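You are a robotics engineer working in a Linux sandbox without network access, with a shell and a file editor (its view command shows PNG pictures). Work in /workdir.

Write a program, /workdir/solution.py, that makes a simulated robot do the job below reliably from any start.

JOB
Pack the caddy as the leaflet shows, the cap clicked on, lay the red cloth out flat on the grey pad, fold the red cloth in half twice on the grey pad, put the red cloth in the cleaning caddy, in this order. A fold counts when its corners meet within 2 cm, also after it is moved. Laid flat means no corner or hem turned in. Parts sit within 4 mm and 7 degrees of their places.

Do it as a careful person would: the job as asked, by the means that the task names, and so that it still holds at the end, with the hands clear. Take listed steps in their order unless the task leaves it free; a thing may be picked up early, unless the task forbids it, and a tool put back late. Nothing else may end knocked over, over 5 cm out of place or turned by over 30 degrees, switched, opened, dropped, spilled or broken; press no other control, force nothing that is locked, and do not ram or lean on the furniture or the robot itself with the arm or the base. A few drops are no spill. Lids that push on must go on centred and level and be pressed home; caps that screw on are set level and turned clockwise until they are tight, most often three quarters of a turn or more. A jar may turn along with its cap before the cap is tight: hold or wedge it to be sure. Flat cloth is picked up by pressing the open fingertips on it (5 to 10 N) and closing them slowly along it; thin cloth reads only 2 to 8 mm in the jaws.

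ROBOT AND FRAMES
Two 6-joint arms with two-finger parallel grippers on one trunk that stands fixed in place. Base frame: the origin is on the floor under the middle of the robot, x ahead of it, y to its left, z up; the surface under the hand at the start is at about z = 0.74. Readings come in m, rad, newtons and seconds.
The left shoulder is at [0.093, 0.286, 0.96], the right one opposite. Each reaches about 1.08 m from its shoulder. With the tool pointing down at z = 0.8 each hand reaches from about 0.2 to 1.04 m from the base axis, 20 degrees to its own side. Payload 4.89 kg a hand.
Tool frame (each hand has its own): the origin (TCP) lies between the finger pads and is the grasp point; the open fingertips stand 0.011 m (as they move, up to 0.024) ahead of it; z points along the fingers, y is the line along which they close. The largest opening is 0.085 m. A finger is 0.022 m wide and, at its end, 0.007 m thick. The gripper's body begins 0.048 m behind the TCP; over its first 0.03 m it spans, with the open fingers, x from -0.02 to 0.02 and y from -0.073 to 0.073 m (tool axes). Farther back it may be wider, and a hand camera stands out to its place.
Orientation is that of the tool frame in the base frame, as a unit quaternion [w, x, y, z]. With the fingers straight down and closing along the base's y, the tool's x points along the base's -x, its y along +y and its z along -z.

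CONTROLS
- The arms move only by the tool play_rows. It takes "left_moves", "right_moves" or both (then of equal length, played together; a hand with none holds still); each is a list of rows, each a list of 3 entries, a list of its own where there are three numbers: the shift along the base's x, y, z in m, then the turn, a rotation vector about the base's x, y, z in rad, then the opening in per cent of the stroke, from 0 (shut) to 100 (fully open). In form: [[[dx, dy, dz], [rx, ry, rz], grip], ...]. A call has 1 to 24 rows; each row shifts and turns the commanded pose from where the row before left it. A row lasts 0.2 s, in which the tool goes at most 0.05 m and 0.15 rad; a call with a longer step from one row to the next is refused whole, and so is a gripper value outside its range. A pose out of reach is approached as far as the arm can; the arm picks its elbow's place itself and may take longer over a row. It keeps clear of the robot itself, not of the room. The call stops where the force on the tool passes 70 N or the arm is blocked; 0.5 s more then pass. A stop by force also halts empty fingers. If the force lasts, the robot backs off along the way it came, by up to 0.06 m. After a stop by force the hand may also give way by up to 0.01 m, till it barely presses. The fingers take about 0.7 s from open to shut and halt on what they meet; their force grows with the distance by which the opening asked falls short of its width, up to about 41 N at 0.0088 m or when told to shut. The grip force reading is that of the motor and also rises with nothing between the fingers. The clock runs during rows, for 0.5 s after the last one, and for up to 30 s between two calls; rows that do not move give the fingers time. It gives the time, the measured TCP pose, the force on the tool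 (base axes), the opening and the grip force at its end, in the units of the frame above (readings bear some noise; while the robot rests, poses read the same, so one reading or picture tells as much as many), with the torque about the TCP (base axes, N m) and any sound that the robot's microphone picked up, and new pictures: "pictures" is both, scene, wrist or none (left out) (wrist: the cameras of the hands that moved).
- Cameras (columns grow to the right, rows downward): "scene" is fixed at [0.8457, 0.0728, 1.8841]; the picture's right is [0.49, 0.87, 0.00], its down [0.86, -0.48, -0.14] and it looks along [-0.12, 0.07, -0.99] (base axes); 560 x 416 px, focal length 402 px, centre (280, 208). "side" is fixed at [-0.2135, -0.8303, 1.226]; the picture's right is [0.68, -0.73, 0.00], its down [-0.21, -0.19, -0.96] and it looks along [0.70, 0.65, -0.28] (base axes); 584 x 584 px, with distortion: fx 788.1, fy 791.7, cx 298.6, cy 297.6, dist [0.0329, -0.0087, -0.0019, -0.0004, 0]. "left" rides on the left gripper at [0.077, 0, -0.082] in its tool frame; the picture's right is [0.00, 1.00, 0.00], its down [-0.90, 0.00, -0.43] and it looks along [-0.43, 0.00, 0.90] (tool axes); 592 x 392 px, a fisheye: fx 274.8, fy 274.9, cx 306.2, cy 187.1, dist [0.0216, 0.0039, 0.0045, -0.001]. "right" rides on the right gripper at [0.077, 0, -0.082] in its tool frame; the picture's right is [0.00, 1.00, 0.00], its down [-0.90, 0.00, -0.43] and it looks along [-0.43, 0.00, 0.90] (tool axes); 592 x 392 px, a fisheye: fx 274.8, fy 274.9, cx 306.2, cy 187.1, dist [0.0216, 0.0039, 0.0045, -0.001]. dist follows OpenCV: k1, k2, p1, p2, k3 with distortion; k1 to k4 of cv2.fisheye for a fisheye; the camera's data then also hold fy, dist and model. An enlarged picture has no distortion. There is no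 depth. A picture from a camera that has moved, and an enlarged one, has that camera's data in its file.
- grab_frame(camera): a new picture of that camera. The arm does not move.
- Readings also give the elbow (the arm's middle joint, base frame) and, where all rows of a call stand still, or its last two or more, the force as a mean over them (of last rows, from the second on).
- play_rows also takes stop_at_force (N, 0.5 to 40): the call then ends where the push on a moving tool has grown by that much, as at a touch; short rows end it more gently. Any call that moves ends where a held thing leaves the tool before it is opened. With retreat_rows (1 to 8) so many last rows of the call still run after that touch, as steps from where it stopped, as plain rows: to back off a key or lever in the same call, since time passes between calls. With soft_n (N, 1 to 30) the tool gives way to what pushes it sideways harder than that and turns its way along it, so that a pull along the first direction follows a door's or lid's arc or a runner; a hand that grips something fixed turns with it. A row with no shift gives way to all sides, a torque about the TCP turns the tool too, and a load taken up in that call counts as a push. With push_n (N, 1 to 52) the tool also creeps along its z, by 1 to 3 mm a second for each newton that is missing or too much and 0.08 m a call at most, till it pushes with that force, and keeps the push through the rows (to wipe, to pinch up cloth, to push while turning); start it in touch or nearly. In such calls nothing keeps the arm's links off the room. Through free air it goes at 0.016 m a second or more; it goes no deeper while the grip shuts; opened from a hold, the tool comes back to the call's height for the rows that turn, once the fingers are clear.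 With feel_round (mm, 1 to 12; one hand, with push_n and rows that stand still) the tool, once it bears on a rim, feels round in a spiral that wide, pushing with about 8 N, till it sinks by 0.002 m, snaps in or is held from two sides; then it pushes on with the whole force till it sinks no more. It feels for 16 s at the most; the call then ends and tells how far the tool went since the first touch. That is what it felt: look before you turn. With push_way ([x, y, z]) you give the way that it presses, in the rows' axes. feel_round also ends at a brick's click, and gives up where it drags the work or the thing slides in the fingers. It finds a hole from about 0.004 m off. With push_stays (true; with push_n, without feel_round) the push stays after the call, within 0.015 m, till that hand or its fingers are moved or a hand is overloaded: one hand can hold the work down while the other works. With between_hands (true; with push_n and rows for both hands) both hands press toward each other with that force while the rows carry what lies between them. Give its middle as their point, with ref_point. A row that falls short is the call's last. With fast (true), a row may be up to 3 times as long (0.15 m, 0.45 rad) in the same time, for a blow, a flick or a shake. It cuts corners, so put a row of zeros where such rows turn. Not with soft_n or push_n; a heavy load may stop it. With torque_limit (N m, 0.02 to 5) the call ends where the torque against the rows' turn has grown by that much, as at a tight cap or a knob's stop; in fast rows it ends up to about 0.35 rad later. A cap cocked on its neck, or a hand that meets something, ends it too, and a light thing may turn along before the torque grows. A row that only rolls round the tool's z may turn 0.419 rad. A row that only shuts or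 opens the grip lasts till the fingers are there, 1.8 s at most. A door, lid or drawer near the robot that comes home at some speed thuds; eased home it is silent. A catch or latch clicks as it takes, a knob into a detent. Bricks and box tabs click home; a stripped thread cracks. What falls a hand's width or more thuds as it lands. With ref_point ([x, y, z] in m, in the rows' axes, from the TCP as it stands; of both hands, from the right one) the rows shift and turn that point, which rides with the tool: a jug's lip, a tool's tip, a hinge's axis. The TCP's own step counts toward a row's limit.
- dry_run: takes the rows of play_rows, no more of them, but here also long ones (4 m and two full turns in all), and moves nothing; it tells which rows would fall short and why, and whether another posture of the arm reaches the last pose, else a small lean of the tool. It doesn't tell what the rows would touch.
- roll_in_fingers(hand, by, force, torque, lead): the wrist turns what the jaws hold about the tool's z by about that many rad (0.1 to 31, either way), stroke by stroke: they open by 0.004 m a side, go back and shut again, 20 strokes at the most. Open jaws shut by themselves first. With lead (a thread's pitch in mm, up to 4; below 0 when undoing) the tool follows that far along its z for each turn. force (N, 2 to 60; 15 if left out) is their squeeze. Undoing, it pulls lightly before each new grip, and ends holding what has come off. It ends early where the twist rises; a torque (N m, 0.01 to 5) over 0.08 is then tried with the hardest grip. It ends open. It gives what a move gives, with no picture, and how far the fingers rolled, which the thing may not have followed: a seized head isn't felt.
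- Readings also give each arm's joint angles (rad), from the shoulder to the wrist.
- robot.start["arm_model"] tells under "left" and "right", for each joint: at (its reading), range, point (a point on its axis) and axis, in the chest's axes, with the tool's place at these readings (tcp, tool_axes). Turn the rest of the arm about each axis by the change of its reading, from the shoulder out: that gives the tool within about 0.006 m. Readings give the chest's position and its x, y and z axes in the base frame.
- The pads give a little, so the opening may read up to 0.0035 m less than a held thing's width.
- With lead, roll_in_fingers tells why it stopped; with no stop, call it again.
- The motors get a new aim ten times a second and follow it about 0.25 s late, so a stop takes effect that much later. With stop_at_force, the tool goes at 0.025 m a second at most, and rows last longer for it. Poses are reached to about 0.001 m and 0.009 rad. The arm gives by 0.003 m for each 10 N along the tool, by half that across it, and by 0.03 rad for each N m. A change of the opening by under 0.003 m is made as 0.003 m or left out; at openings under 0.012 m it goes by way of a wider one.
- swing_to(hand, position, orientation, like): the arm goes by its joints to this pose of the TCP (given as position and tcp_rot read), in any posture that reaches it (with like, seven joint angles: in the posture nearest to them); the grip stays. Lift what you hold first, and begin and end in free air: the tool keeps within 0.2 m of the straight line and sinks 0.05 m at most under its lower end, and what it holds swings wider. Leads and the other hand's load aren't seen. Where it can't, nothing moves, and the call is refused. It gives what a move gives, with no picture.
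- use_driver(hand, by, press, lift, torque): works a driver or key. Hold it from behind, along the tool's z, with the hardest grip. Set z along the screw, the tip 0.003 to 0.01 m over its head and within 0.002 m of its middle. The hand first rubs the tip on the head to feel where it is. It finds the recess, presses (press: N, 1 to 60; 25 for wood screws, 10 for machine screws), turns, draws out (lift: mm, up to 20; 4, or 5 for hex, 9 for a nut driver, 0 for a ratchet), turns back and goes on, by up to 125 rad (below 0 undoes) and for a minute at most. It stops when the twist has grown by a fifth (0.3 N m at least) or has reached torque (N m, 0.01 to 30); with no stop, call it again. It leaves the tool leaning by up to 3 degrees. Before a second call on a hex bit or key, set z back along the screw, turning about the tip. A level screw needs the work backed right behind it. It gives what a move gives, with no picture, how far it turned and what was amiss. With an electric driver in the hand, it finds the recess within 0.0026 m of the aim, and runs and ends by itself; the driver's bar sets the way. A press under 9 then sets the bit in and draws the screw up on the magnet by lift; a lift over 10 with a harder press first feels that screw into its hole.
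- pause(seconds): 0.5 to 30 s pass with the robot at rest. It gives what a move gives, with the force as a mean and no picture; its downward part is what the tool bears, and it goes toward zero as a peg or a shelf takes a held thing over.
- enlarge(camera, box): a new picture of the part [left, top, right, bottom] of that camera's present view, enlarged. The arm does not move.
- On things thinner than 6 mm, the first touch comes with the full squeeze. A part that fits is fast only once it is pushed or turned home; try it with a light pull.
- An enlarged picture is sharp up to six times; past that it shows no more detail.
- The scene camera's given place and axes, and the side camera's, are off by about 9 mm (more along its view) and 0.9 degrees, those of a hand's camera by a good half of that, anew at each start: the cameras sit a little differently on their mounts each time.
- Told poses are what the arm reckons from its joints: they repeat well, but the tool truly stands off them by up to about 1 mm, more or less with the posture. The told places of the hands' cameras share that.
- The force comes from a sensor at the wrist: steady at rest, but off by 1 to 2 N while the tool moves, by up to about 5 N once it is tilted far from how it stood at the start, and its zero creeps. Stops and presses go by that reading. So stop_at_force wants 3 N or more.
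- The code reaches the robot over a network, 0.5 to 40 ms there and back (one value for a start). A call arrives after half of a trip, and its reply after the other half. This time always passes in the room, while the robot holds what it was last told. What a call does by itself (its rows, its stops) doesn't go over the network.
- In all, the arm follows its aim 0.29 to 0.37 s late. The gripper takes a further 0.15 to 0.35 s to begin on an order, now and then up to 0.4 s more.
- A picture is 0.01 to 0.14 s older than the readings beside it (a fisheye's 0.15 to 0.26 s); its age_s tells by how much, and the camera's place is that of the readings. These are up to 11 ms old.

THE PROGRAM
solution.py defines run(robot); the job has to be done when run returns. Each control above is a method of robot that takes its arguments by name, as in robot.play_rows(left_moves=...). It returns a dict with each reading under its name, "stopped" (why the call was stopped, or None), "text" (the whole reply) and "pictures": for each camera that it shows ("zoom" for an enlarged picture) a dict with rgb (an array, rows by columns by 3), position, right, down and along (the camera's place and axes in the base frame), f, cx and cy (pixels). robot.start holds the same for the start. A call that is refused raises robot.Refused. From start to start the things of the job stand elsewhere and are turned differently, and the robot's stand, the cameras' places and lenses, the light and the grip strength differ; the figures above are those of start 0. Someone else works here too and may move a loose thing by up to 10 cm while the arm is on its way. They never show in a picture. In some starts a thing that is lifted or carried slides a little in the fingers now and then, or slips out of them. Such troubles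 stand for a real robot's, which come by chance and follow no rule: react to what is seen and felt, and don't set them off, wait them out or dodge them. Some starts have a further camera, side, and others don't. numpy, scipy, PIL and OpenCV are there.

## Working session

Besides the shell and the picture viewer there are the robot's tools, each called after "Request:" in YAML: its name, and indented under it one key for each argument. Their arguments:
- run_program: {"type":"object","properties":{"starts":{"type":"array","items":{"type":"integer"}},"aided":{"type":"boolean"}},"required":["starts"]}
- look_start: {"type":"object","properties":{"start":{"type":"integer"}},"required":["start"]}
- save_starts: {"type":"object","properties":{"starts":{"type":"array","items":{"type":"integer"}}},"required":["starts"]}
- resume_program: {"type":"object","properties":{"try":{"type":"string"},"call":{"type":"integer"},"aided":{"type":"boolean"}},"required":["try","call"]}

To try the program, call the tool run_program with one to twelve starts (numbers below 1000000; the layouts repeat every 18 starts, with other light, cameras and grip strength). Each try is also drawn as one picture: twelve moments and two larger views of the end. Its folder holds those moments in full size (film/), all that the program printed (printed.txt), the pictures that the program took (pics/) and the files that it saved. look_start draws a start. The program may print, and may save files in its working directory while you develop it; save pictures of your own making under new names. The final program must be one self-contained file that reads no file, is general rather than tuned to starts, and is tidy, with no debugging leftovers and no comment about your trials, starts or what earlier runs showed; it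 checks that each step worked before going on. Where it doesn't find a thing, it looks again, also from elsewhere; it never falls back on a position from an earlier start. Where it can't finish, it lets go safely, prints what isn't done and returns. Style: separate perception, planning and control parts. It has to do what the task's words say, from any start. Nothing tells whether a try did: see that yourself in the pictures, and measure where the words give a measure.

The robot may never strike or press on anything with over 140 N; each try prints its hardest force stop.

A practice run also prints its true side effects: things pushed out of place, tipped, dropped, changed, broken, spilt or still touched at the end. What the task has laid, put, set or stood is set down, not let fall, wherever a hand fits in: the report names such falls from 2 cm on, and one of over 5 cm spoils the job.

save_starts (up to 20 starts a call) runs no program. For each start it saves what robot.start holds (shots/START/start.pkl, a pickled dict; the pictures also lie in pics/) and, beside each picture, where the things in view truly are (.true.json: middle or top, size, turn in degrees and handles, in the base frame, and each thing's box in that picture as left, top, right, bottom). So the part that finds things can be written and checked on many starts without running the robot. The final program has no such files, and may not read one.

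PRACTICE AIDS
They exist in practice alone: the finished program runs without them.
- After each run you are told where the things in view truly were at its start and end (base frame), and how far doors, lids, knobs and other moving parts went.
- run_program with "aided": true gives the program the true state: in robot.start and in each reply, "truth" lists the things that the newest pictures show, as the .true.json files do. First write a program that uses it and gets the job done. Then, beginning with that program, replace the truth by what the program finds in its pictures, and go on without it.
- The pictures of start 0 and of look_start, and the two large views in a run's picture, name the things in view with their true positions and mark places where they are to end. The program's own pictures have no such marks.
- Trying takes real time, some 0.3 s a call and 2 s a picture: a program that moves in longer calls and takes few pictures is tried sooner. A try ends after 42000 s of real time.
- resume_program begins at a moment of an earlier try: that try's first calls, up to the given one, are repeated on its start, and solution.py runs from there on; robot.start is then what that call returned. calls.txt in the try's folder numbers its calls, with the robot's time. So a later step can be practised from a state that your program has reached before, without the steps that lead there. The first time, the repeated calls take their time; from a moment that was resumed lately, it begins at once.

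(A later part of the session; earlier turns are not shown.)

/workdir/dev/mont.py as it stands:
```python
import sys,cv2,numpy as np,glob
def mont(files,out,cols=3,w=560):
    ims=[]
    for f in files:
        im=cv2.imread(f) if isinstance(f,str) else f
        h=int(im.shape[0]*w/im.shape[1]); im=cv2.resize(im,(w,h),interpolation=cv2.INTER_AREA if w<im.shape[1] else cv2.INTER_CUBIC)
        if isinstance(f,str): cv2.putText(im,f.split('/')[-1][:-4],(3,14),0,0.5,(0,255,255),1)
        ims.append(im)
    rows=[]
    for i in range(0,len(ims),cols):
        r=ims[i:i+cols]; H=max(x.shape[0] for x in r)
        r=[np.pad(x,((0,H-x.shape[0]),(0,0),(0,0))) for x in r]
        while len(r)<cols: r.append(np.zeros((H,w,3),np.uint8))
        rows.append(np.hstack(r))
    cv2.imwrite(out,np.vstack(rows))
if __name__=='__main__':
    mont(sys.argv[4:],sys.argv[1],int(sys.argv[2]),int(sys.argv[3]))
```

Request:
run_program:
  starts: [73,74,76,78,80,81,82,83,85,87,88,89]
  aided: true

```text
start 73: the program ran to its end; ended at 732 s after 447 calls; force stops 0; side effects: none; picture: runs/049_start73/film.png
truly, at the start (base frame, m): mister bottle middle [0.873, 0.126, 0.803], turned -28.0 degrees; felt eraser middle [0.895, 0.226, 0.782], turned 117.0 degrees; dusting brush middle [0.643, 0.143, 0.748], turned -9.0 degrees; mister cap middle [1.01, 0.216, 0.756], turned -95.0 degrees; red cloth middle [0.766, 0.156, 0.76], its own corners [[0.742, 0.245, 0.741], [0.815, 0.197, 0.743], [0.712, 0.036, 0.746], [0.723, 0.21, 0.745]], 25% lying open; grey pad top [0.78, -0.135, 0.744], turned -90.0 degrees; cleaning caddy top [0.739, -0.445, 0.746], turned -90.0 degrees
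truly, at the end (base frame, m): mister bottle middle [0.876, -0.377, 0.811], turned -4.0 degrees; felt eraser middle [0.875, -0.449, 0.79], turned 90.0 degrees; dusting brush middle [0.875, -0.517, 0.816], turned 91.0 degrees; mister cap middle [0.876, -0.377, 0.864], turned -27.0 degrees; red cloth middle [0.737, -0.45, 0.751], its own corners [[0.664, -0.522, 0.747], [0.672, -0.521, 0.753], [0.667, -0.52, 0.753], [0.674, -0.523, 0.747]], 25% lying open; grey pad top [0.78, -0.135, 0.744], turned -90.0 degrees; cleaning caddy top [0.739, -0.445, 0.746], turned -90.0 degrees
Trying again, as stopped in row 6 (right hand): the held thing left the tool; the commanded pose is now the measured one.
Trying again, as stopped in row 14 (left hand): the held thing left the tool; the commanded pose is now the measured one.
The job is done.

start 74: the program ran to its end; ended at 1395 s after 709 calls; force stops 0; side effects: none; picture: runs/049_start74/film.png
truly, at the start (base frame, m): mister bottle middle [0.909, 0.217, 0.803], turned 104.0 degrees; felt eraser middle [0.918, 0.321, 0.782], turned 35.0 degrees; dusting brush middle [0.65, 0.216, 0.748], turned 7.0 degrees; mister cap middle [0.862, 0.388, 0.756], turned -33.0 degrees; red cloth middle [0.778, 0.311, 0.758], its own corners [[0.756, 0.39, 0.741], [0.832, 0.36, 0.742], [0.735, 0.175, 0.741], [0.736, 0.346, 0.753]], 23% lying open; grey pad top [0.78, -0.035, 0.744], turned -90.0 degrees; cleaning caddy top [0.739, -0.345, 0.746], turned -90.0 degrees; cleaning caddy middle [0.77, -0.345, 0.761], turned -90.0 degrees
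truly, at the end (base frame, m): mister bottle middle [0.874, -0.276, 0.811], turned 61.0 degrees; felt eraser middle [0.874, -0.349, 0.79], turned -89.0 degrees; dusting brush middle [0.875, -0.417, 0.816], turned 90.0 degrees; mister cap middle [0.874, -0.276, 0.864], turned 8.0 degrees; red cloth middle [0.736, -0.351, 0.752], its own corners [[0.681, -0.42, 0.763], [0.675, -0.424, 0.749], [0.675, -0.426, 0.747], [0.673, -0.42, 0.766]], 24% lying open; grey pad top [0.78, -0.035, 0.744], turned -90.0 degrees; cleaning caddy top [0.738, -0.345, 0.746], turned -90.0 degrees
The job is done.

start 76: the program ran to its end; ended at 2553 s after 1247 calls; force stops 0; side effects: none; picture: runs/049_start76/film.png
truly, at the start (base frame, m): mister bottle middle [0.999, 0.258, 0.803], turned 115.0 degrees; felt eraser middle [0.88, 0.371, 0.782], turned 124.0 degrees; dusting brush middle [0.647, 0.316, 0.748], turned 2.0 degrees; mister cap middle [0.874, 0.462, 0.756], turned 97.0 degrees; red cloth middle [0.792, 0.27, 0.763], its own corners [[0.771, 0.365, 0.745], [0.838, 0.308, 0.743], [0.728, 0.152, 0.745], [0.765, 0.315, 0.785]], 16% lying open; grey pad top [0.78, 0.015, 0.744], turned -90.0 degrees; cleaning caddy top [0.739, -0.295, 0.746], turned -90.0 degrees; cleaning caddy middle [0.77, -0.295, 0.761], turned -90.0 degrees
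truly, at the end (base frame, m): mister bottle middle [0.875, -0.226, 0.811], turned 129.0 degrees; felt eraser middle [0.876, -0.297, 0.79], turned -90.0 degrees; dusting brush middle [0.876, -0.367, 0.816], turned 90.0 degrees; mister cap middle [0.875, -0.226, 0.864], turned -128.0 degrees; red cloth middle [0.743, -0.298, 0.754], its own corners [[0.795, -0.372, 0.753], [0.795, -0.375, 0.751], [0.797, -0.373, 0.747], [0.799, -0.374, 0.758]], 23% lying open; grey pad top [0.78, 0.015, 0.744], turned -90.0 degrees; cleaning caddy top [0.739, -0.295, 0.746], turned -90.0 degrees
Trying again, as stopped in row 12 (left hand): the held thing left the tool; the commanded pose is now the measured one.
Starting afresh with the cloth, as the cloth has come out of its folds.
Starting afresh with the cloth, as the cloth has come out of its folds.
Giving up, as the cloth does not come out right.
Not done: put it in the caddy.

start 78: the program ran to its end; ended at 940 s after 500 calls; force stops 0; side effects: none; picture: runs/049_start78/film.png
truly, at the start (base frame, m): mister bottle middle [0.945, 0.193, 0.803], turned -67.0 degrees; felt eraser middle [0.959, 0.279, 0.782], turned -77.0 degrees; dusting brush middle [0.708, 0.223, 0.748], turned 1.0 degrees; mister cap middle [0.919, 0.388, 0.756], turned 164.0 degrees; red cloth middle [0.85, 0.258, 0.76], its own corners [[0.792, 0.339, 0.741], [0.877, 0.307, 0.749], [0.859, 0.12, 0.741], [0.786, 0.29, 0.745]], 26% lying open; grey pad top [0.83, -0.085, 0.744], turned -90.0 degrees; cleaning caddy top [0.789, -0.395, 0.746], turned -90.0 degrees
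truly, at the end (base frame, m): mister bottle middle [0.926, -0.327, 0.811], turned 57.0 degrees; felt eraser middle [0.926, -0.397, 0.79], turned 90.0 degrees; dusting brush middle [0.926, -0.467, 0.816], turned 90.0 degrees; mister cap middle [0.926, -0.327, 0.864], turned 115.0 degrees; red cloth middle [0.789, -0.4, 0.75], its own corners [[0.722, -0.47, 0.748], [0.722, -0.471, 0.75], [0.719, -0.47, 0.755], [0.727, -0.472, 0.747]], 26% lying open; grey pad top [0.83, -0.085, 0.744], turned -90.0 degrees; cleaning caddy top [0.789, -0.395, 0.746], turned -90.0 degrees
The job is done.

start 80: the program ran to its end; ended at 782 s after 438 calls; force stops 0; side effects: none; picture: runs/049_start80/film.png
truly, at the start (base frame, m): mister bottle middle [0.982, 0.238, 0.803], turned -127.0 degrees; felt eraser middle [0.891, 0.192, 0.782], turned -32.0 degrees; dusting brush middle [0.643, 0.287, 0.748], turned 11.0 degrees; mister cap middle [0.912, 0.309, 0.756], turned -84.0 degrees; red cloth middle [0.76, 0.238, 0.76], its own corners [[0.737, 0.321, 0.741], [0.808, 0.281, 0.748], [0.702, 0.123, 0.745], [0.725, 0.29, 0.743]], 25% lying open; grey pad top [0.78, -0.035, 0.744], turned -90.0 degrees; cleaning caddy top [0.739, -0.345, 0.746], turned -90.0 degrees; cleaning caddy middle [0.77, -0.345, 0.761], turned -90.0 degrees
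truly, at the end (base frame, m): mister bottle middle [0.874, -0.276, 0.811], turned 112.0 degrees; felt eraser middle [0.875, -0.349, 0.79], turned 90.0 degrees; dusting brush middle [0.874, -0.418, 0.816], turned 90.0 degrees; mister cap middle [0.874, -0.276, 0.864], turned -55.0 degrees; red cloth middle [0.737, -0.352, 0.751], its own corners [[0.668, -0.422, 0.751], [0.676, -0.424, 0.747], [0.67, -0.419, 0.765], [0.672, -0.424, 0.752]], 26% lying open; grey pad top [0.78, -0.035, 0.744], turned -90.0 degrees; cleaning caddy top [0.738, -0.345, 0.746], turned -90.0 degrees
The job is done.

start 81: the program ran to its end; ended at 720 s after 399 calls; force stops 0; side effects: none; picture: runs/049_start81/film.png
truly, at the start (base frame, m): mister bottle middle [0.864, 0.343, 0.803], turned -60.0 degrees; felt eraser middle [0.842, 0.197, 0.782], turned 113.0 degrees; dusting brush middle [0.662, 0.276, 0.748], turned -7.0 degrees; mister cap middle [1.002, 0.327, 0.756], turned -127.0 degrees; red cloth middle [0.768, 0.305, 0.764], its own corners [[0.742, 0.409, 0.749], [0.796, 0.337, 0.746], [0.712, 0.2, 0.741], [0.725, 0.36, 0.756]], 24% lying open; grey pad top [0.78, -0.035, 0.744], turned -90.0 degrees; cleaning caddy top [0.739, -0.345, 0.746], turned -90.0 degrees
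truly, at the end (base frame, m): mister bottle middle [0.875, -0.276, 0.811], turned 4.0 degrees; felt eraser middle [0.874, -0.348, 0.79], turned 90.0 degrees; dusting brush middle [0.875, -0.417, 0.816], turned 90.0 degrees; mister cap middle [0.875, -0.276, 0.864], turned -125.0 degrees; red cloth middle [0.736, -0.348, 0.753], its own corners [[0.68, -0.42, 0.752], [0.679, -0.418, 0.75], [0.681, -0.419, 0.747], [0.671, -0.418, 0.75]], 24% lying open; grey pad top [0.78, -0.035, 0.744], turned -90.0 degrees; cleaning caddy top [0.738, -0.345, 0.746], turned -90.0 degrees
The job is done.

start 82: the program ran to its end; ended at 733 s after 414 calls; force stops 0; side effects: none; picture: runs/049_start82/film.png
truly, at the start (base frame, m): mister bottle middle [0.904, 0.381, 0.803], turned -39.0 degrees; felt eraser middle [1.005, 0.337, 0.782], turned 83.0 degrees; dusting brush middle [0.634, 0.266, 0.748], turned 2.0 degrees; mister cap middle [0.741, 0.447, 0.756], turned -2.0 degrees; red cloth middle [0.806, 0.258, 0.763], its own corners [[0.811, 0.343, 0.742], [0.863, 0.288, 0.743], [0.719, 0.168, 0.745], [0.787, 0.323, 0.743]], 24% lying open; grey pad top [0.78, 0.015, 0.744], turned -90.0 degrees; cleaning caddy top [0.739, -0.295, 0.746], turned -90.0 degrees; cleaning caddy middle [0.77, -0.295, 0.761], turned -90.0 degrees
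truly, at the end (base frame, m): mister bottle middle [0.876, -0.227, 0.811], turned -8.0 degrees; felt eraser middle [0.876, -0.299, 0.79], turned -90.0 degrees; dusting brush middle [0.875, -0.367, 0.816], turned 90.0 degrees; mister cap middle [0.876, -0.227, 0.864], turned 72.0 degrees; red cloth middle [0.737, -0.303, 0.751], its own corners [[0.797, -0.374, 0.751], [0.796, -0.374, 0.759], [0.809, -0.376, 0.747], [0.806, -0.376, 0.749]], 26% lying open; grey pad top [0.78, 0.015, 0.744], turned -90.0 degrees; cleaning caddy top [0.738, -0.295, 0.746], turned -90.0 degrees
Trying again, as the dusting brush does not go into its place.
The job is done.

start 83: the program ran to its end; ended at 2432 s after 1159 calls; force stops 0; side effects: none; picture: runs/049_start83/film.png
truly, at the start (base frame, m): mister bottle middle [0.923, 0.381, 0.803], turned -102.0 degrees; felt eraser middle [0.848, 0.353, 0.782], turned -20.0 degrees; dusting brush middle [0.648, 0.343, 0.748], turned 10.0 degrees; mister cap middle [0.951, 0.454, 0.756], turned 2.0 degrees; red cloth middle [0.761, 0.42, 0.761], its own corners [[0.736, 0.497, 0.741], [0.81, 0.466, 0.748], [0.704, 0.312, 0.741], [0.726, 0.472, 0.756]], 24% lying open; grey pad top [0.78, 0.065, 0.744], turned -90.0 degrees; cleaning caddy top [0.739, -0.245, 0.746], turned -90.0 degrees; cleaning caddy middle [0.77, -0.245, 0.761], turned -90.0 degrees
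truly, at the end (base frame, m): mister bottle middle [0.873, -0.172, 0.811], turned 26.0 degrees; felt eraser middle [0.874, -0.243, 0.79], turned -89.0 degrees; dusting brush middle [0.874, -0.314, 0.816], turned 91.0 degrees; mister cap middle [0.873, -0.172, 0.864], turned -113.0 degrees; red cloth middle [0.72, 0.072, 0.753], its own corners [[0.755, -0.071, 0.752], [0.707, -0.07, 0.749], [0.746, 0.213, 0.747], [0.762, 0.209, 0.746]], 29% lying open; grey pad top [0.78, 0.065, 0.744], turned -90.0 degrees; cleaning caddy top [0.736, -0.242, 0.746], turned -89.0 degrees
Trying again, as stopped in row 11 (left hand): the held thing left the tool; the commanded pose is now the measured one.
Trying again, as stopped in row 10 (left hand): the held thing left the tool; the commanded pose is now the measured one.
Trying again, as the mister cap is not where it was seen.
Starting afresh with the cloth, as the cloth has come out of its folds.
Starting afresh with the cloth, as the fingers did not catch all plies.
Giving up, as the cloth does not lie flat.
Not done: lay the cloth flat, fold it once, fold it again, put it in the caddy.

start 85: the program ran to its end; ended at 823 s after 487 calls; force stops 0; side effects: none; picture: runs/049_start85/film.png
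truly, at the start (base frame, m): mister bottle middle [0.846, 0.19, 0.803], turned -123.0 degrees; felt eraser middle [0.95, 0.264, 0.782], turned 72.0 degrees; dusting brush middle [0.652, 0.276, 0.748], turned 16.0 degrees; mister cap middle [0.962, 0.385, 0.756], turned 24.0 degrees; red cloth middle [0.777, 0.235, 0.761], its own corners [[0.769, 0.342, 0.743], [0.82, 0.262, 0.749], [0.714, 0.131, 0.745], [0.745, 0.286, 0.745]], 23% lying open; grey pad top [0.78, -0.035, 0.744], turned -90.0 degrees; cleaning caddy top [0.739, -0.345, 0.746], turned -90.0 degrees; cleaning caddy middle [0.77, -0.345, 0.761], turned -90.0 degrees
truly, at the end (base frame, m): mister bottle middle [0.874, -0.276, 0.811], turned -67.0 degrees; felt eraser middle [0.874, -0.347, 0.79], turned -90.0 degrees; dusting brush middle [0.875, -0.417, 0.816], turned 90.0 degrees; mister cap middle [0.874, -0.276, 0.864], turned 172.0 degrees; red cloth middle [0.737, -0.352, 0.75], its own corners [[0.666, -0.424, 0.748], [0.67, -0.421, 0.75], [0.668, -0.418, 0.751], [0.674, -0.425, 0.747]], 26% lying open; grey pad top [0.78, -0.035, 0.744], turned -90.0 degrees; cleaning caddy top [0.738, -0.345, 0.746], turned -90.0 degrees
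Trying again, as stopped in row 4 (right hand): the held thing left the tool; the commanded pose is now the measured one.
Trying again, as stopped in row 7 (left hand): the held thing left the tool; the commanded pose is now the measured one.
Trying again, as stopped in row 10 (right hand): the held thing left the tool; the commanded pose is now the measured one.
Trying again, as stopped in row 7 (right hand): the held thing left the tool; the commanded pose is now the measured one.
Trying again, as stopped in row 4 (right hand): the held thing left the tool; the commanded pose is now the measured one.
The job is done.

start 87: the program ran to its end; ended at 2413 s after 1087 calls; force stops 0; side effects: none; picture: runs/049_start87/film.png
truly, at the start (base frame, m): mister bottle middle [0.899, 0.187, 0.803], turned -171.0 degrees; felt eraser middle [0.865, 0.321, 0.782], turned 153.0 degrees; dusting brush middle [0.67, 0.141, 0.748], turned -2.0 degrees; mister cap middle [0.928, 0.096, 0.756], turned 155.0 degrees; red cloth middle [0.785, 0.144, 0.76], its own corners [[0.76, 0.228, 0.741], [0.833, 0.201, 0.749], [0.728, 0.027, 0.745], [0.72, 0.173, 0.742]], 22% lying open; grey pad top [0.78, -0.135, 0.744], turned -90.0 degrees; cleaning caddy top [0.739, -0.445, 0.746], turned -90.0 degrees
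truly, at the end (base frame, m): mister bottle middle [0.876, -0.378, 0.811], turned -119.0 degrees; felt eraser middle [0.876, -0.448, 0.79], turned 90.0 degrees; dusting brush middle [0.876, -0.516, 0.816], turned 90.0 degrees; mister cap middle [0.876, -0.378, 0.864], turned 128.0 degrees; red cloth middle [0.705, -0.095, 0.754], its own corners [[0.761, -0.069, 0.745], [0.646, -0.021, 0.771], [0.612, -0.2, 0.745], [0.771, -0.22, 0.745]], 47% lying open; grey pad top [0.78, -0.135, 0.744], turned -90.0 degrees; cleaning caddy top [0.739, -0.445, 0.746], turned -90.0 degrees
Trying again, as the fingers do not hold the mister cap.
Trying again, as the fingers did not catch the cloth.
Starting afresh with the cloth, as the fold is not neat: its outline is ragged.
Starting afresh with the cloth, as the fingers did not catch all plies.
Giving up, as the cloth does not lie flat.
Not done: lay the cloth flat, fold it once, fold it again, put it in the caddy.

start 88: the program ran to its end; ended at 626 s after 360 calls; force stops 0; side effects: none; picture: runs/049_start88/film.png
truly, at the start (base frame, m): mister bottle middle [0.935, 0.304, 0.803], turned 102.0 degrees; felt eraser middle [0.88, 0.221, 0.782], turned 28.0 degrees; dusting brush middle [0.651, 0.297, 0.748], turned -15.0 degrees; mister cap middle [0.929, 0.367, 0.756], turned 81.0 degrees; red cloth middle [0.749, 0.262, 0.758], its own corners [[0.729, 0.353, 0.741], [0.8, 0.31, 0.752], [0.706, 0.132, 0.745], [0.693, 0.292, 0.741]], 24% lying open; grey pad top [0.78, -0.035, 0.744], turned -90.0 degrees; cleaning caddy top [0.739, -0.345, 0.746], turned -90.0 degrees; cleaning caddy middle [0.77, -0.345, 0.761], turned -90.0 degrees
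truly, at the end (base frame, m): mister bottle middle [0.876, -0.277, 0.811], turned 11.0 degrees; felt eraser middle [0.875, -0.347, 0.79], turned 90.0 degrees; dusting brush middle [0.874, -0.417, 0.816], turned 90.0 degrees; mister cap middle [0.876, -0.277, 0.864], turned 111.0 degrees; red cloth middle [0.739, -0.352, 0.75], its own corners [[0.669, -0.424, 0.75], [0.677, -0.425, 0.75], [0.669, -0.422, 0.755], [0.673, -0.424, 0.752]], 26% lying open; grey pad top [0.78, -0.035, 0.744], turned -90.0 degrees; cleaning caddy top [0.738, -0.345, 0.746], turned -90.0 degrees
The job is done.

start 89: the program ran to its end; ended at 2433 s after 1108 calls; force stops 0; side effects: none; picture: runs/049_start89/film.png
truly, at the start (base frame, m): mister bottle middle [0.934, 0.249, 0.803], turned 88.0 degrees; felt eraser middle [0.935, 0.324, 0.782], turned 151.0 degrees; dusting brush middle [0.71, 0.229, 0.748], turned -12.0 degrees; mister cap middle [1.045, 0.284, 0.756], turned 84.0 degrees; red cloth middle [0.838, 0.253, 0.76], its own corners [[0.816, 0.359, 0.744], [0.872, 0.284, 0.748], [0.784, 0.141, 0.745], [0.799, 0.302, 0.755]], 22% lying open; grey pad top [0.83, -0.035, 0.744], turned -90.0 degrees; cleaning caddy top [0.789, -0.345, 0.746], turned -90.0 degrees
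truly, at the end (base frame, m): mister bottle middle [0.926, -0.277, 0.811], turned -32.0 degrees; felt eraser middle [0.925, -0.348, 0.79], turned 90.0 degrees; dusting brush middle [0.925, -0.417, 0.816], turned 90.0 degrees; mister cap middle [0.926, -0.277, 0.864], turned -12.0 degrees; red cloth middle [0.771, 0.019, 0.751], its own corners [[0.882, -0.112, 0.748], [0.704, -0.101, 0.748], [0.713, 0.053, 0.757], [0.879, 0.08, 0.752]], 55% lying open; grey pad top [0.83, -0.035, 0.744], turned -90.0 degrees; cleaning caddy top [0.788, -0.345, 0.746], turned -90.0 degrees
Starting afresh with the cloth, as the fold is not neat: its outline is ragged.
Starting afresh with the cloth, as the fold is not neat: its sides measure [297, 143, 311, 151] mm.
Giving up, as the cloth does not lie flat.
Not done: lay the cloth flat, fold it once, fold it again, put it in the caddy.
```

```bash
cd /workdir/runs; for s in 76 83 87 89 74; do echo == $s; grep -E "CHECKPOINT|TROUBLE|GIVING|FOLD|STOWED|SMOOTH|jut|corners off" 049_start$s/log.txt | cut -c1-190; done
```

```text
== 76
CHECKPOINT begin t 75.6 pics 12 real 64
CHECKPOINT bottle t 124.5 pics 22 real 118
TROUBLE stopped in row 12 (left hand): the held thing left the tool; the commanded pose is now the measured one
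CHECKPOINT cap t 292.6 pics 52 real 277
CHECKPOINT eraser t 370.9 pics 63 real 355
CHECKPOINT brush t 415.9 pics 73 real 399
  SMOOTH right [ 0.9281 -0.1255  0.7461] [0.0249 0.006  0.0222 0.0075]
  SMOOTH right [ 0.889  -0.0907  0.7461] [0.0227 0.0098 0.     0.0021]
  SMOOTH right [ 0.6322 -0.1286  0.7461] [0.007  0.0122 0.     0.0181]
  SMOOTH right [ 0.6623 -0.0986  0.7461] [0.0071 0.0103 0.     0.0147]
  SMOOTH right [ 0.928  -0.1299  0.7461] [0.0102 0.0116 0.0005 0.0087]
CHECKPOINT flat t 1801.0 pics 179 real 5942
FOLD 1 pairs 01 290 12 18 23 293 30 5 02 299 13 285
CHECKPOINT fold1 t 1850.6 pics 180 real 6146
FOLD 2 pairs 01 8 12 8 23 8 30 3 02 6 13 8
CHECKPOINT fold2 t 1890.9 pics 186 real 6311
  corners off 0.001250009347123525
  jut 0.025417049881246434 skew 2.0118761563175216
STOWED pairs 01 8 12 9 23 10 30 11 02 9 13 8
CHECKPOINT stowed t 1954.2 pics 195 real 6518
TROUBLE afresh the cloth has come out of its folds
  SMOOTH right [ 0.9262 -0.1261  0.7461] [0.026  0.0065 0.0043 0.0046]
  SMOOTH right [ 0.8853 -0.091   0.7461] [0.0208 0.0066 0.     0.0021]
  SMOOTH left [0.9264 0.1641 0.7461] [0.0076 0.0119 0.0016 0.009 ]
CHECKPOINT flat t 2391.4 pics 233 real 8107
FOLD 1 pairs 01 293 12 14 23 293 30 13 02 301 13 285
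CHECKPOINT fold1 t 2443.3 pics 234 real 8385
FOLD 2 pairs 01 3 12 10 23 16 30 7 02 9 13 9
CHECKPOINT fold2 t 2484.1 pics 240 real 8624
  corners off 0.005095911804641396
  jut 0.024938338759000367 skew -0.3876801104844244
STOWED pairs 01 4 12 5 23 11 30 7 02 6 13 8
CHECKPOINT stowed t 2553.4 pics 249 real 8920
TROUBLE afresh the cloth has come out of its folds
GIVING UP the cloth does not come out right
== 83
CHECKPOINT begin t 74.4 pics 12 real 61
TROUBLE stopped in row 11 (left hand): the held thing left the tool; the commanded pose is now the measured one
CHECKPOINT bottle t 168.2 pics 29 real 166
TROUBLE stopped in row 10 (left hand): the held thing left the tool; the commanded pose is now the measured one
TROUBLE the mister cap is not where it was seen
CHECKPOINT cap t 344.0 pics 66 real 336
CHECKPOINT eraser t 426.9 pics 76 real 416
CHECKPOINT brush t 470.7 pics 86 real 460
CHECKPOINT flat t 677.5 pics 104 real 1102
FOLD 1 pairs 01 7 12 292 23 7 30 291 02 298 13 285
CHECKPOINT fold1 t 729.2 pics 105 real 1247
FOLD 2 pairs 01 10 12 12 23 6 30 5 02 3 13 7
CHECKPOINT fold2 t 769.6 pics 111 real 1384
  corners off 0.0034878419897485147
  jut 0.03070908216558549 skew 2.041236518908778
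STOWED pairs 01 5 12 10 23 5 30 5 02 7 13 8
CHECKPOINT stowed t 835.4 pics 120 real 1536
TROUBLE afresh the cloth has come out of its folds
  SMOOTH right [ 0.9259 -0.0768  0.7457] [0.0166 0.0164 0.0063 0.0048]
  SMOOTH left [0.8936 0.2371 0.7457] [0.0118 0.0165 0.0029 0.0036]
CHECKPOINT flat t 1913.9 pics 202 real 5845
FOLD 1 pairs 01 5 12 295 23 10 30 296 02 298 13 293
CHECKPOINT fold1 t 1965.8 pics 203 real 6064
TROUBLE afresh the fingers did not catch all plies
GIVING UP the cloth does not lie flat
== 87
CHECKPOINT begin t 65.7 pics 10 real 56
CHECKPOINT bottle t 111.4 pics 20 real 105
TROUBLE the fingers do not hold the mister cap
CHECKPOINT cap t 216.7 pics 42 real 203
CHECKPOINT eraser t 295.2 pics 53 real 278
CHECKPOINT brush t 339.3 pics 63 real 325
TROUBLE the fingers did not catch the cloth
CHECKPOINT flat t 668.7 pics 88 real 1412
FOLD 1 pairs 01 20 12 292 23 11 30 297 02 306 13 283
CHECKPOINT fold1 t 718.4 pics 89 real 1539
TROUBLE afresh the fold is not neat: its outline is ragged
  SMOOTH left [0.925  0.0069 0.746 ] [0.0124 0.0143 0.0048 0.0046]
  SMOOTH right [ 0.8952 -0.305   0.746 ] [0.0154 0.0143 0.0042 0.    ]
CHECKPOINT flat t 2032.7 pics 183 real 7077
FOLD 1 pairs 01 17 12 295 23 10 30 292 02 300 13 287
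CHECKPOINT fold1 t 2087.5 pics 184 real 7305
TROUBLE afresh the fingers did not catch all plies
GIVING UP the cloth does not lie flat
== 89
CHECKPOINT begin t 74.7 pics 12 real 63
CHECKPOINT bottle t 150.9 pics 27 real 141
CHECKPOINT cap t 244.7 pics 42 real 231
CHECKPOINT eraser t 322.6 pics 53 real 306
CHECKPOINT brush t 377.0 pics 66 real 364
CHECKPOINT flat t 532.8 pics 80 real 810
FOLD 1 pairs 01 7 12 290 23 13 30 294 02 297 13 287
CHECKPOINT fold1 t 588.7 pics 81 real 988
FOLD 2 pairs 01 6 12 28 23 28 30 6 02 28 13 4
CHECKPOINT fold2 t 629.4 pics 87 real 1135
TROUBLE afresh the fold is not neat: its outline is ragged
  SMOOTH left [0.6788 0.1153 0.7458] [0.0115 0.0071 0.0214 0.0086]
  SMOOTH left [0.6802 0.1169 0.7458] [0.0034 0.0123 0.0194 0.0092]
  SMOOTH left [0.6808 0.1168 0.7458] [0.0036 0.0173 0.0176 0.0094]
  SMOOTH left [0.7116 0.086  0.7458] [0.0049 0.0039 0.0132 0.0116]
  SMOOTH left [0.6811 0.1208 0.7458] [0.0039 0.0084 0.0144 0.0049]
CHECKPOINT flat t 2104.2 pics 193 real 6368
FOLD 1 pairs 01 295 12 16 23 292 30 20 02 309 13 279
CHECKPOINT fold1 t 2160.4 pics 194 real 6573
TROUBLE afresh the fold is not neat: its sides measure [297, 143, 311, 151] mm
GIVING UP the cloth does not lie flat
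== 74
CHECKPOINT begin t 76.6 pics 12 real 61
CHECKPOINT bottle t 120.4 pics 22 real 108
CHECKPOINT cap t 192.0 pics 35 real 179
CHECKPOINT eraser t 267.9 pics 46 real 253
CHECKPOINT brush t 312.9 pics 56 real 300
  SMOOTH left [0.9206 0.107  0.7458] [0.005  0.024  0.0009 0.0101]
  SMOOTH right [ 0.8812 -0.2067  0.7458] [0.0202 0.0051 0.0009 0.0006]
  SMOOTH left [0.9236 0.1127 0.7458] [0.0087 0.0105 0.0104 0.0025]
  SMOOTH right [ 0.8987 -0.195   0.7458] [0.0186 0.0036 0.0159 0.0039]
  SMOOTH left [0.9243 0.1154 0.7458] [0.0064 0.0193 0.0003 0.0024]
  SMOOTH left [0.8951 0.0829 0.7458] [0.0067 0.0149 0.001  0.0044]
CHECKPOINT flat t 1229.6 pics 133 real 3281
FOLD 1 pairs 01 289 12 5 23 294 30 3 02 293 13 290
CHECKPOINT fold1 t 1284.2 pics 134 real 3544
FOLD 2 pairs 01 12 12 3 23 11 30 5 02 15 13 9
CHECKPOINT fold2 t 1325.0 pics 140 real 3773
  corners off 0.0025078547912417183
  jut 0.029179298647097396 skew 0.7284441870352875
STOWED pairs 01 16 12 3 23 20 30 9 02 18 13 18
CHECKPOINT stowed t 1394.5 pics 149 real 4068
```

```bash
cd /workdir/runs; for s in 76 83 73 74 78 80 81 82 85 88; do echo == $s; grep -B4 -A0 -E "^STOWED" 049_start$s/log.txt | grep -E "SHEET|QUAD|STOWED" | cut -c1-250; done; ls 049_start76/tip*stowed* 049_start83/tip*stowed*
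```

```text
== 76
SHEET 72  area 0.246 true 0.24 [[807, -374, 758], [800, -378, 758], [801, -373, 751], [797, -371, 760]] hems ['151/111', '111/76', '147/57', '114/52'] t1953 real 6517
  QUAD [[807, -386], [819, -232], [664, -228], [673, -383]] len [154. 155. 156. 134.] blunt [ 4.  4.  7. 25.] ragged 19
STOWED pairs 01 8 12 9 23 10 30 11 02 9 13 8
SHEET 98  area 0.230 true 0.23 [[795, -372, 753], [795, -375, 751], [797, -373, 747], [799, -374, 758]] hems ['147/122', '140/72', '84/61', '81/55'] t2552 real 8918
  QUAD [[805, -385], [818, -235], [681, -213], [672, -373]] len [151. 139. 161. 134.] blunt [ 6.  1. 11. 32.] ragged 23
STOWED pairs 01 4 12 5 23 11 30 7 02 6 13 8
== 83
SHEET 17  area 0.073 true 0.26 [[796, -321, 752], [791, -323, 752], [801, -324, 749], [797, -323, 747]] hems ['150/127'] t834 real 1535
  QUAD [[808, -257], [816, -179], [745, -165], [668, -165]] len [ 78.  73.  77. 168.] blunt [0. 0. 5. 0.] ragged 5
STOWED pairs 01 5 12 10 23 5 30 5 02 7 13 8
== 73
SHEET 14  area 0.263 true 0.25 [[664, -522, 747], [672, -521, 753], [667, -520, 753], [674, -523, 747]] hems ['243/196', '194/159', '129/95'] t731 real 1306
  QUAD [[814, -532], [813, -374], [665, -376], [665, -525]] len [158. 149. 149. 149.] blunt [3. 6. 2. 4.] ragged 6
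STOWED pairs 01 10 12 5 23 10 30 10 02 7 13 7
== 74
SHEET 50  area 0.248 true 0.24 [[681, -420, 763], [675, -424, 749], [675, -426, 747], [673, -420, 766]] hems ['189/129', '140/115', '151/82', '102/61'] t1393 real 4067
  QUAD [[816, -425], [805, -272], [664, -277], [675, -427]] len [153. 142. 151. 141.] blunt [2. 5. 2. 2.] ragged 5
STOWED pairs 01 16 12 3 23 20 30 9 02 18 13 18
== 78
SHEET 24  area 0.263 true 0.26 [[722, -470, 748], [722, -471, 750], [719, -470, 755], [727, -472, 747]] hems ['183/143', '153/134', '145/124', '145/97'] t939 real 1902
  QUAD [[868, -480], [865, -321], [717, -324], [721, -474]] len [159. 149. 150. 147.] blunt [3. 7. 2. 0.] ragged 5
STOWED pairs 01 2 12 6 23 11 30 5 02 8 13 6
== 80
SHEET 21  area 0.255 true 0.26 [[668, -422, 751], [676, -424, 747], [670, -419, 765], [672, -424, 752]] hems ['149/133', '146/129', '145/119', '145/93'] t781 real 1535
  QUAD [[813, -425], [812, -275], [663, -277], [665, -425]] len [150. 149. 148. 148.] blunt [3. 3. 2. 4.] ragged 3
STOWED pairs 01 9 12 20 23 14 30 5 02 14 13 6
== 81
SHEET 18  area 0.242 true 0.24 [[680, -420, 752], [679, -418, 750], [681, -419, 747], [671, -418, 750]] hems ['149/114', '152/100', '133/100', '132/82'] t718 real 1493
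  QUAD [[810, -422], [805, -269], [663, -274], [671, -423]] len [153. 142. 149. 139.] blunt [9. 4. 7. 3.] ragged 7
STOWED pairs 01 3 12 4 23 10 30 9 02 5 13 8
== 82
SHEET 14  area 0.249 true 0.26 [[797, -374, 751], [796, -374, 759], [809, -376, 747], [806, -376, 749]] hems ['148/123', '145/120', '142/118', '146/59'] t732 real 1329
  QUAD [[808, -379], [814, -232], [666, -225], [664, -374]] len [147. 148. 148. 144.] blunt [2. 1. 3. 3.] ragged 2
STOWED pairs 01 8 12 18 23 4 30 9 02 13 13 14
== 85
SHEET 14  area 0.254 true 0.26 [[666, -424, 748], [670, -421, 750], [668, -418, 751], [674, -425, 747]] hems ['149/134', '146/127', '144/124', '147/89'] t821 real 1367
  QUAD [[809, -424], [810, -275], [661, -277], [663, -425]] len [149. 149. 149. 147.] blunt [3. 3. 3. 2.] ragged 2
STOWED pairs 01 5 12 4 23 10 30 8 02 7 13 6
== 88
SHEET 14  area 0.254 true 0.26 [[669, -424, 750], [677, -425, 750], [669, -422, 755], [673, -424, 752]] hems ['148/132', '144/126', '148/123', '146/111'] t624 real 1237
  QUAD [[818, -423], [815, -274], [666, -277], [669, -425]] len [148. 149. 148. 149.] blunt [2. 3. 3. 4.] ragged 3
STOWED pairs 01 8 12 10 23 5 30 4 02 5 13 5
049_start76/tip72_018_side_stowed.png
049_start76/tip98_034_side_stowed.png
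049_start83/tip17_013_side_stowed.png
```

```bash
cd /workdir/dev; python3 mont.py ../v/a.png 3 520 ../runs/049_start76/sheet72.png ../runs/049_start76/sheet98.png ../runs/049_start83/sheet17.png ../runs/049_start76/tip72_018_side_stowed.png ../runs/049_start76/tip98_034_side_stowed.png ../runs/049_start83/tip17_013_side_stowed.png
```

```text
(no output)
```

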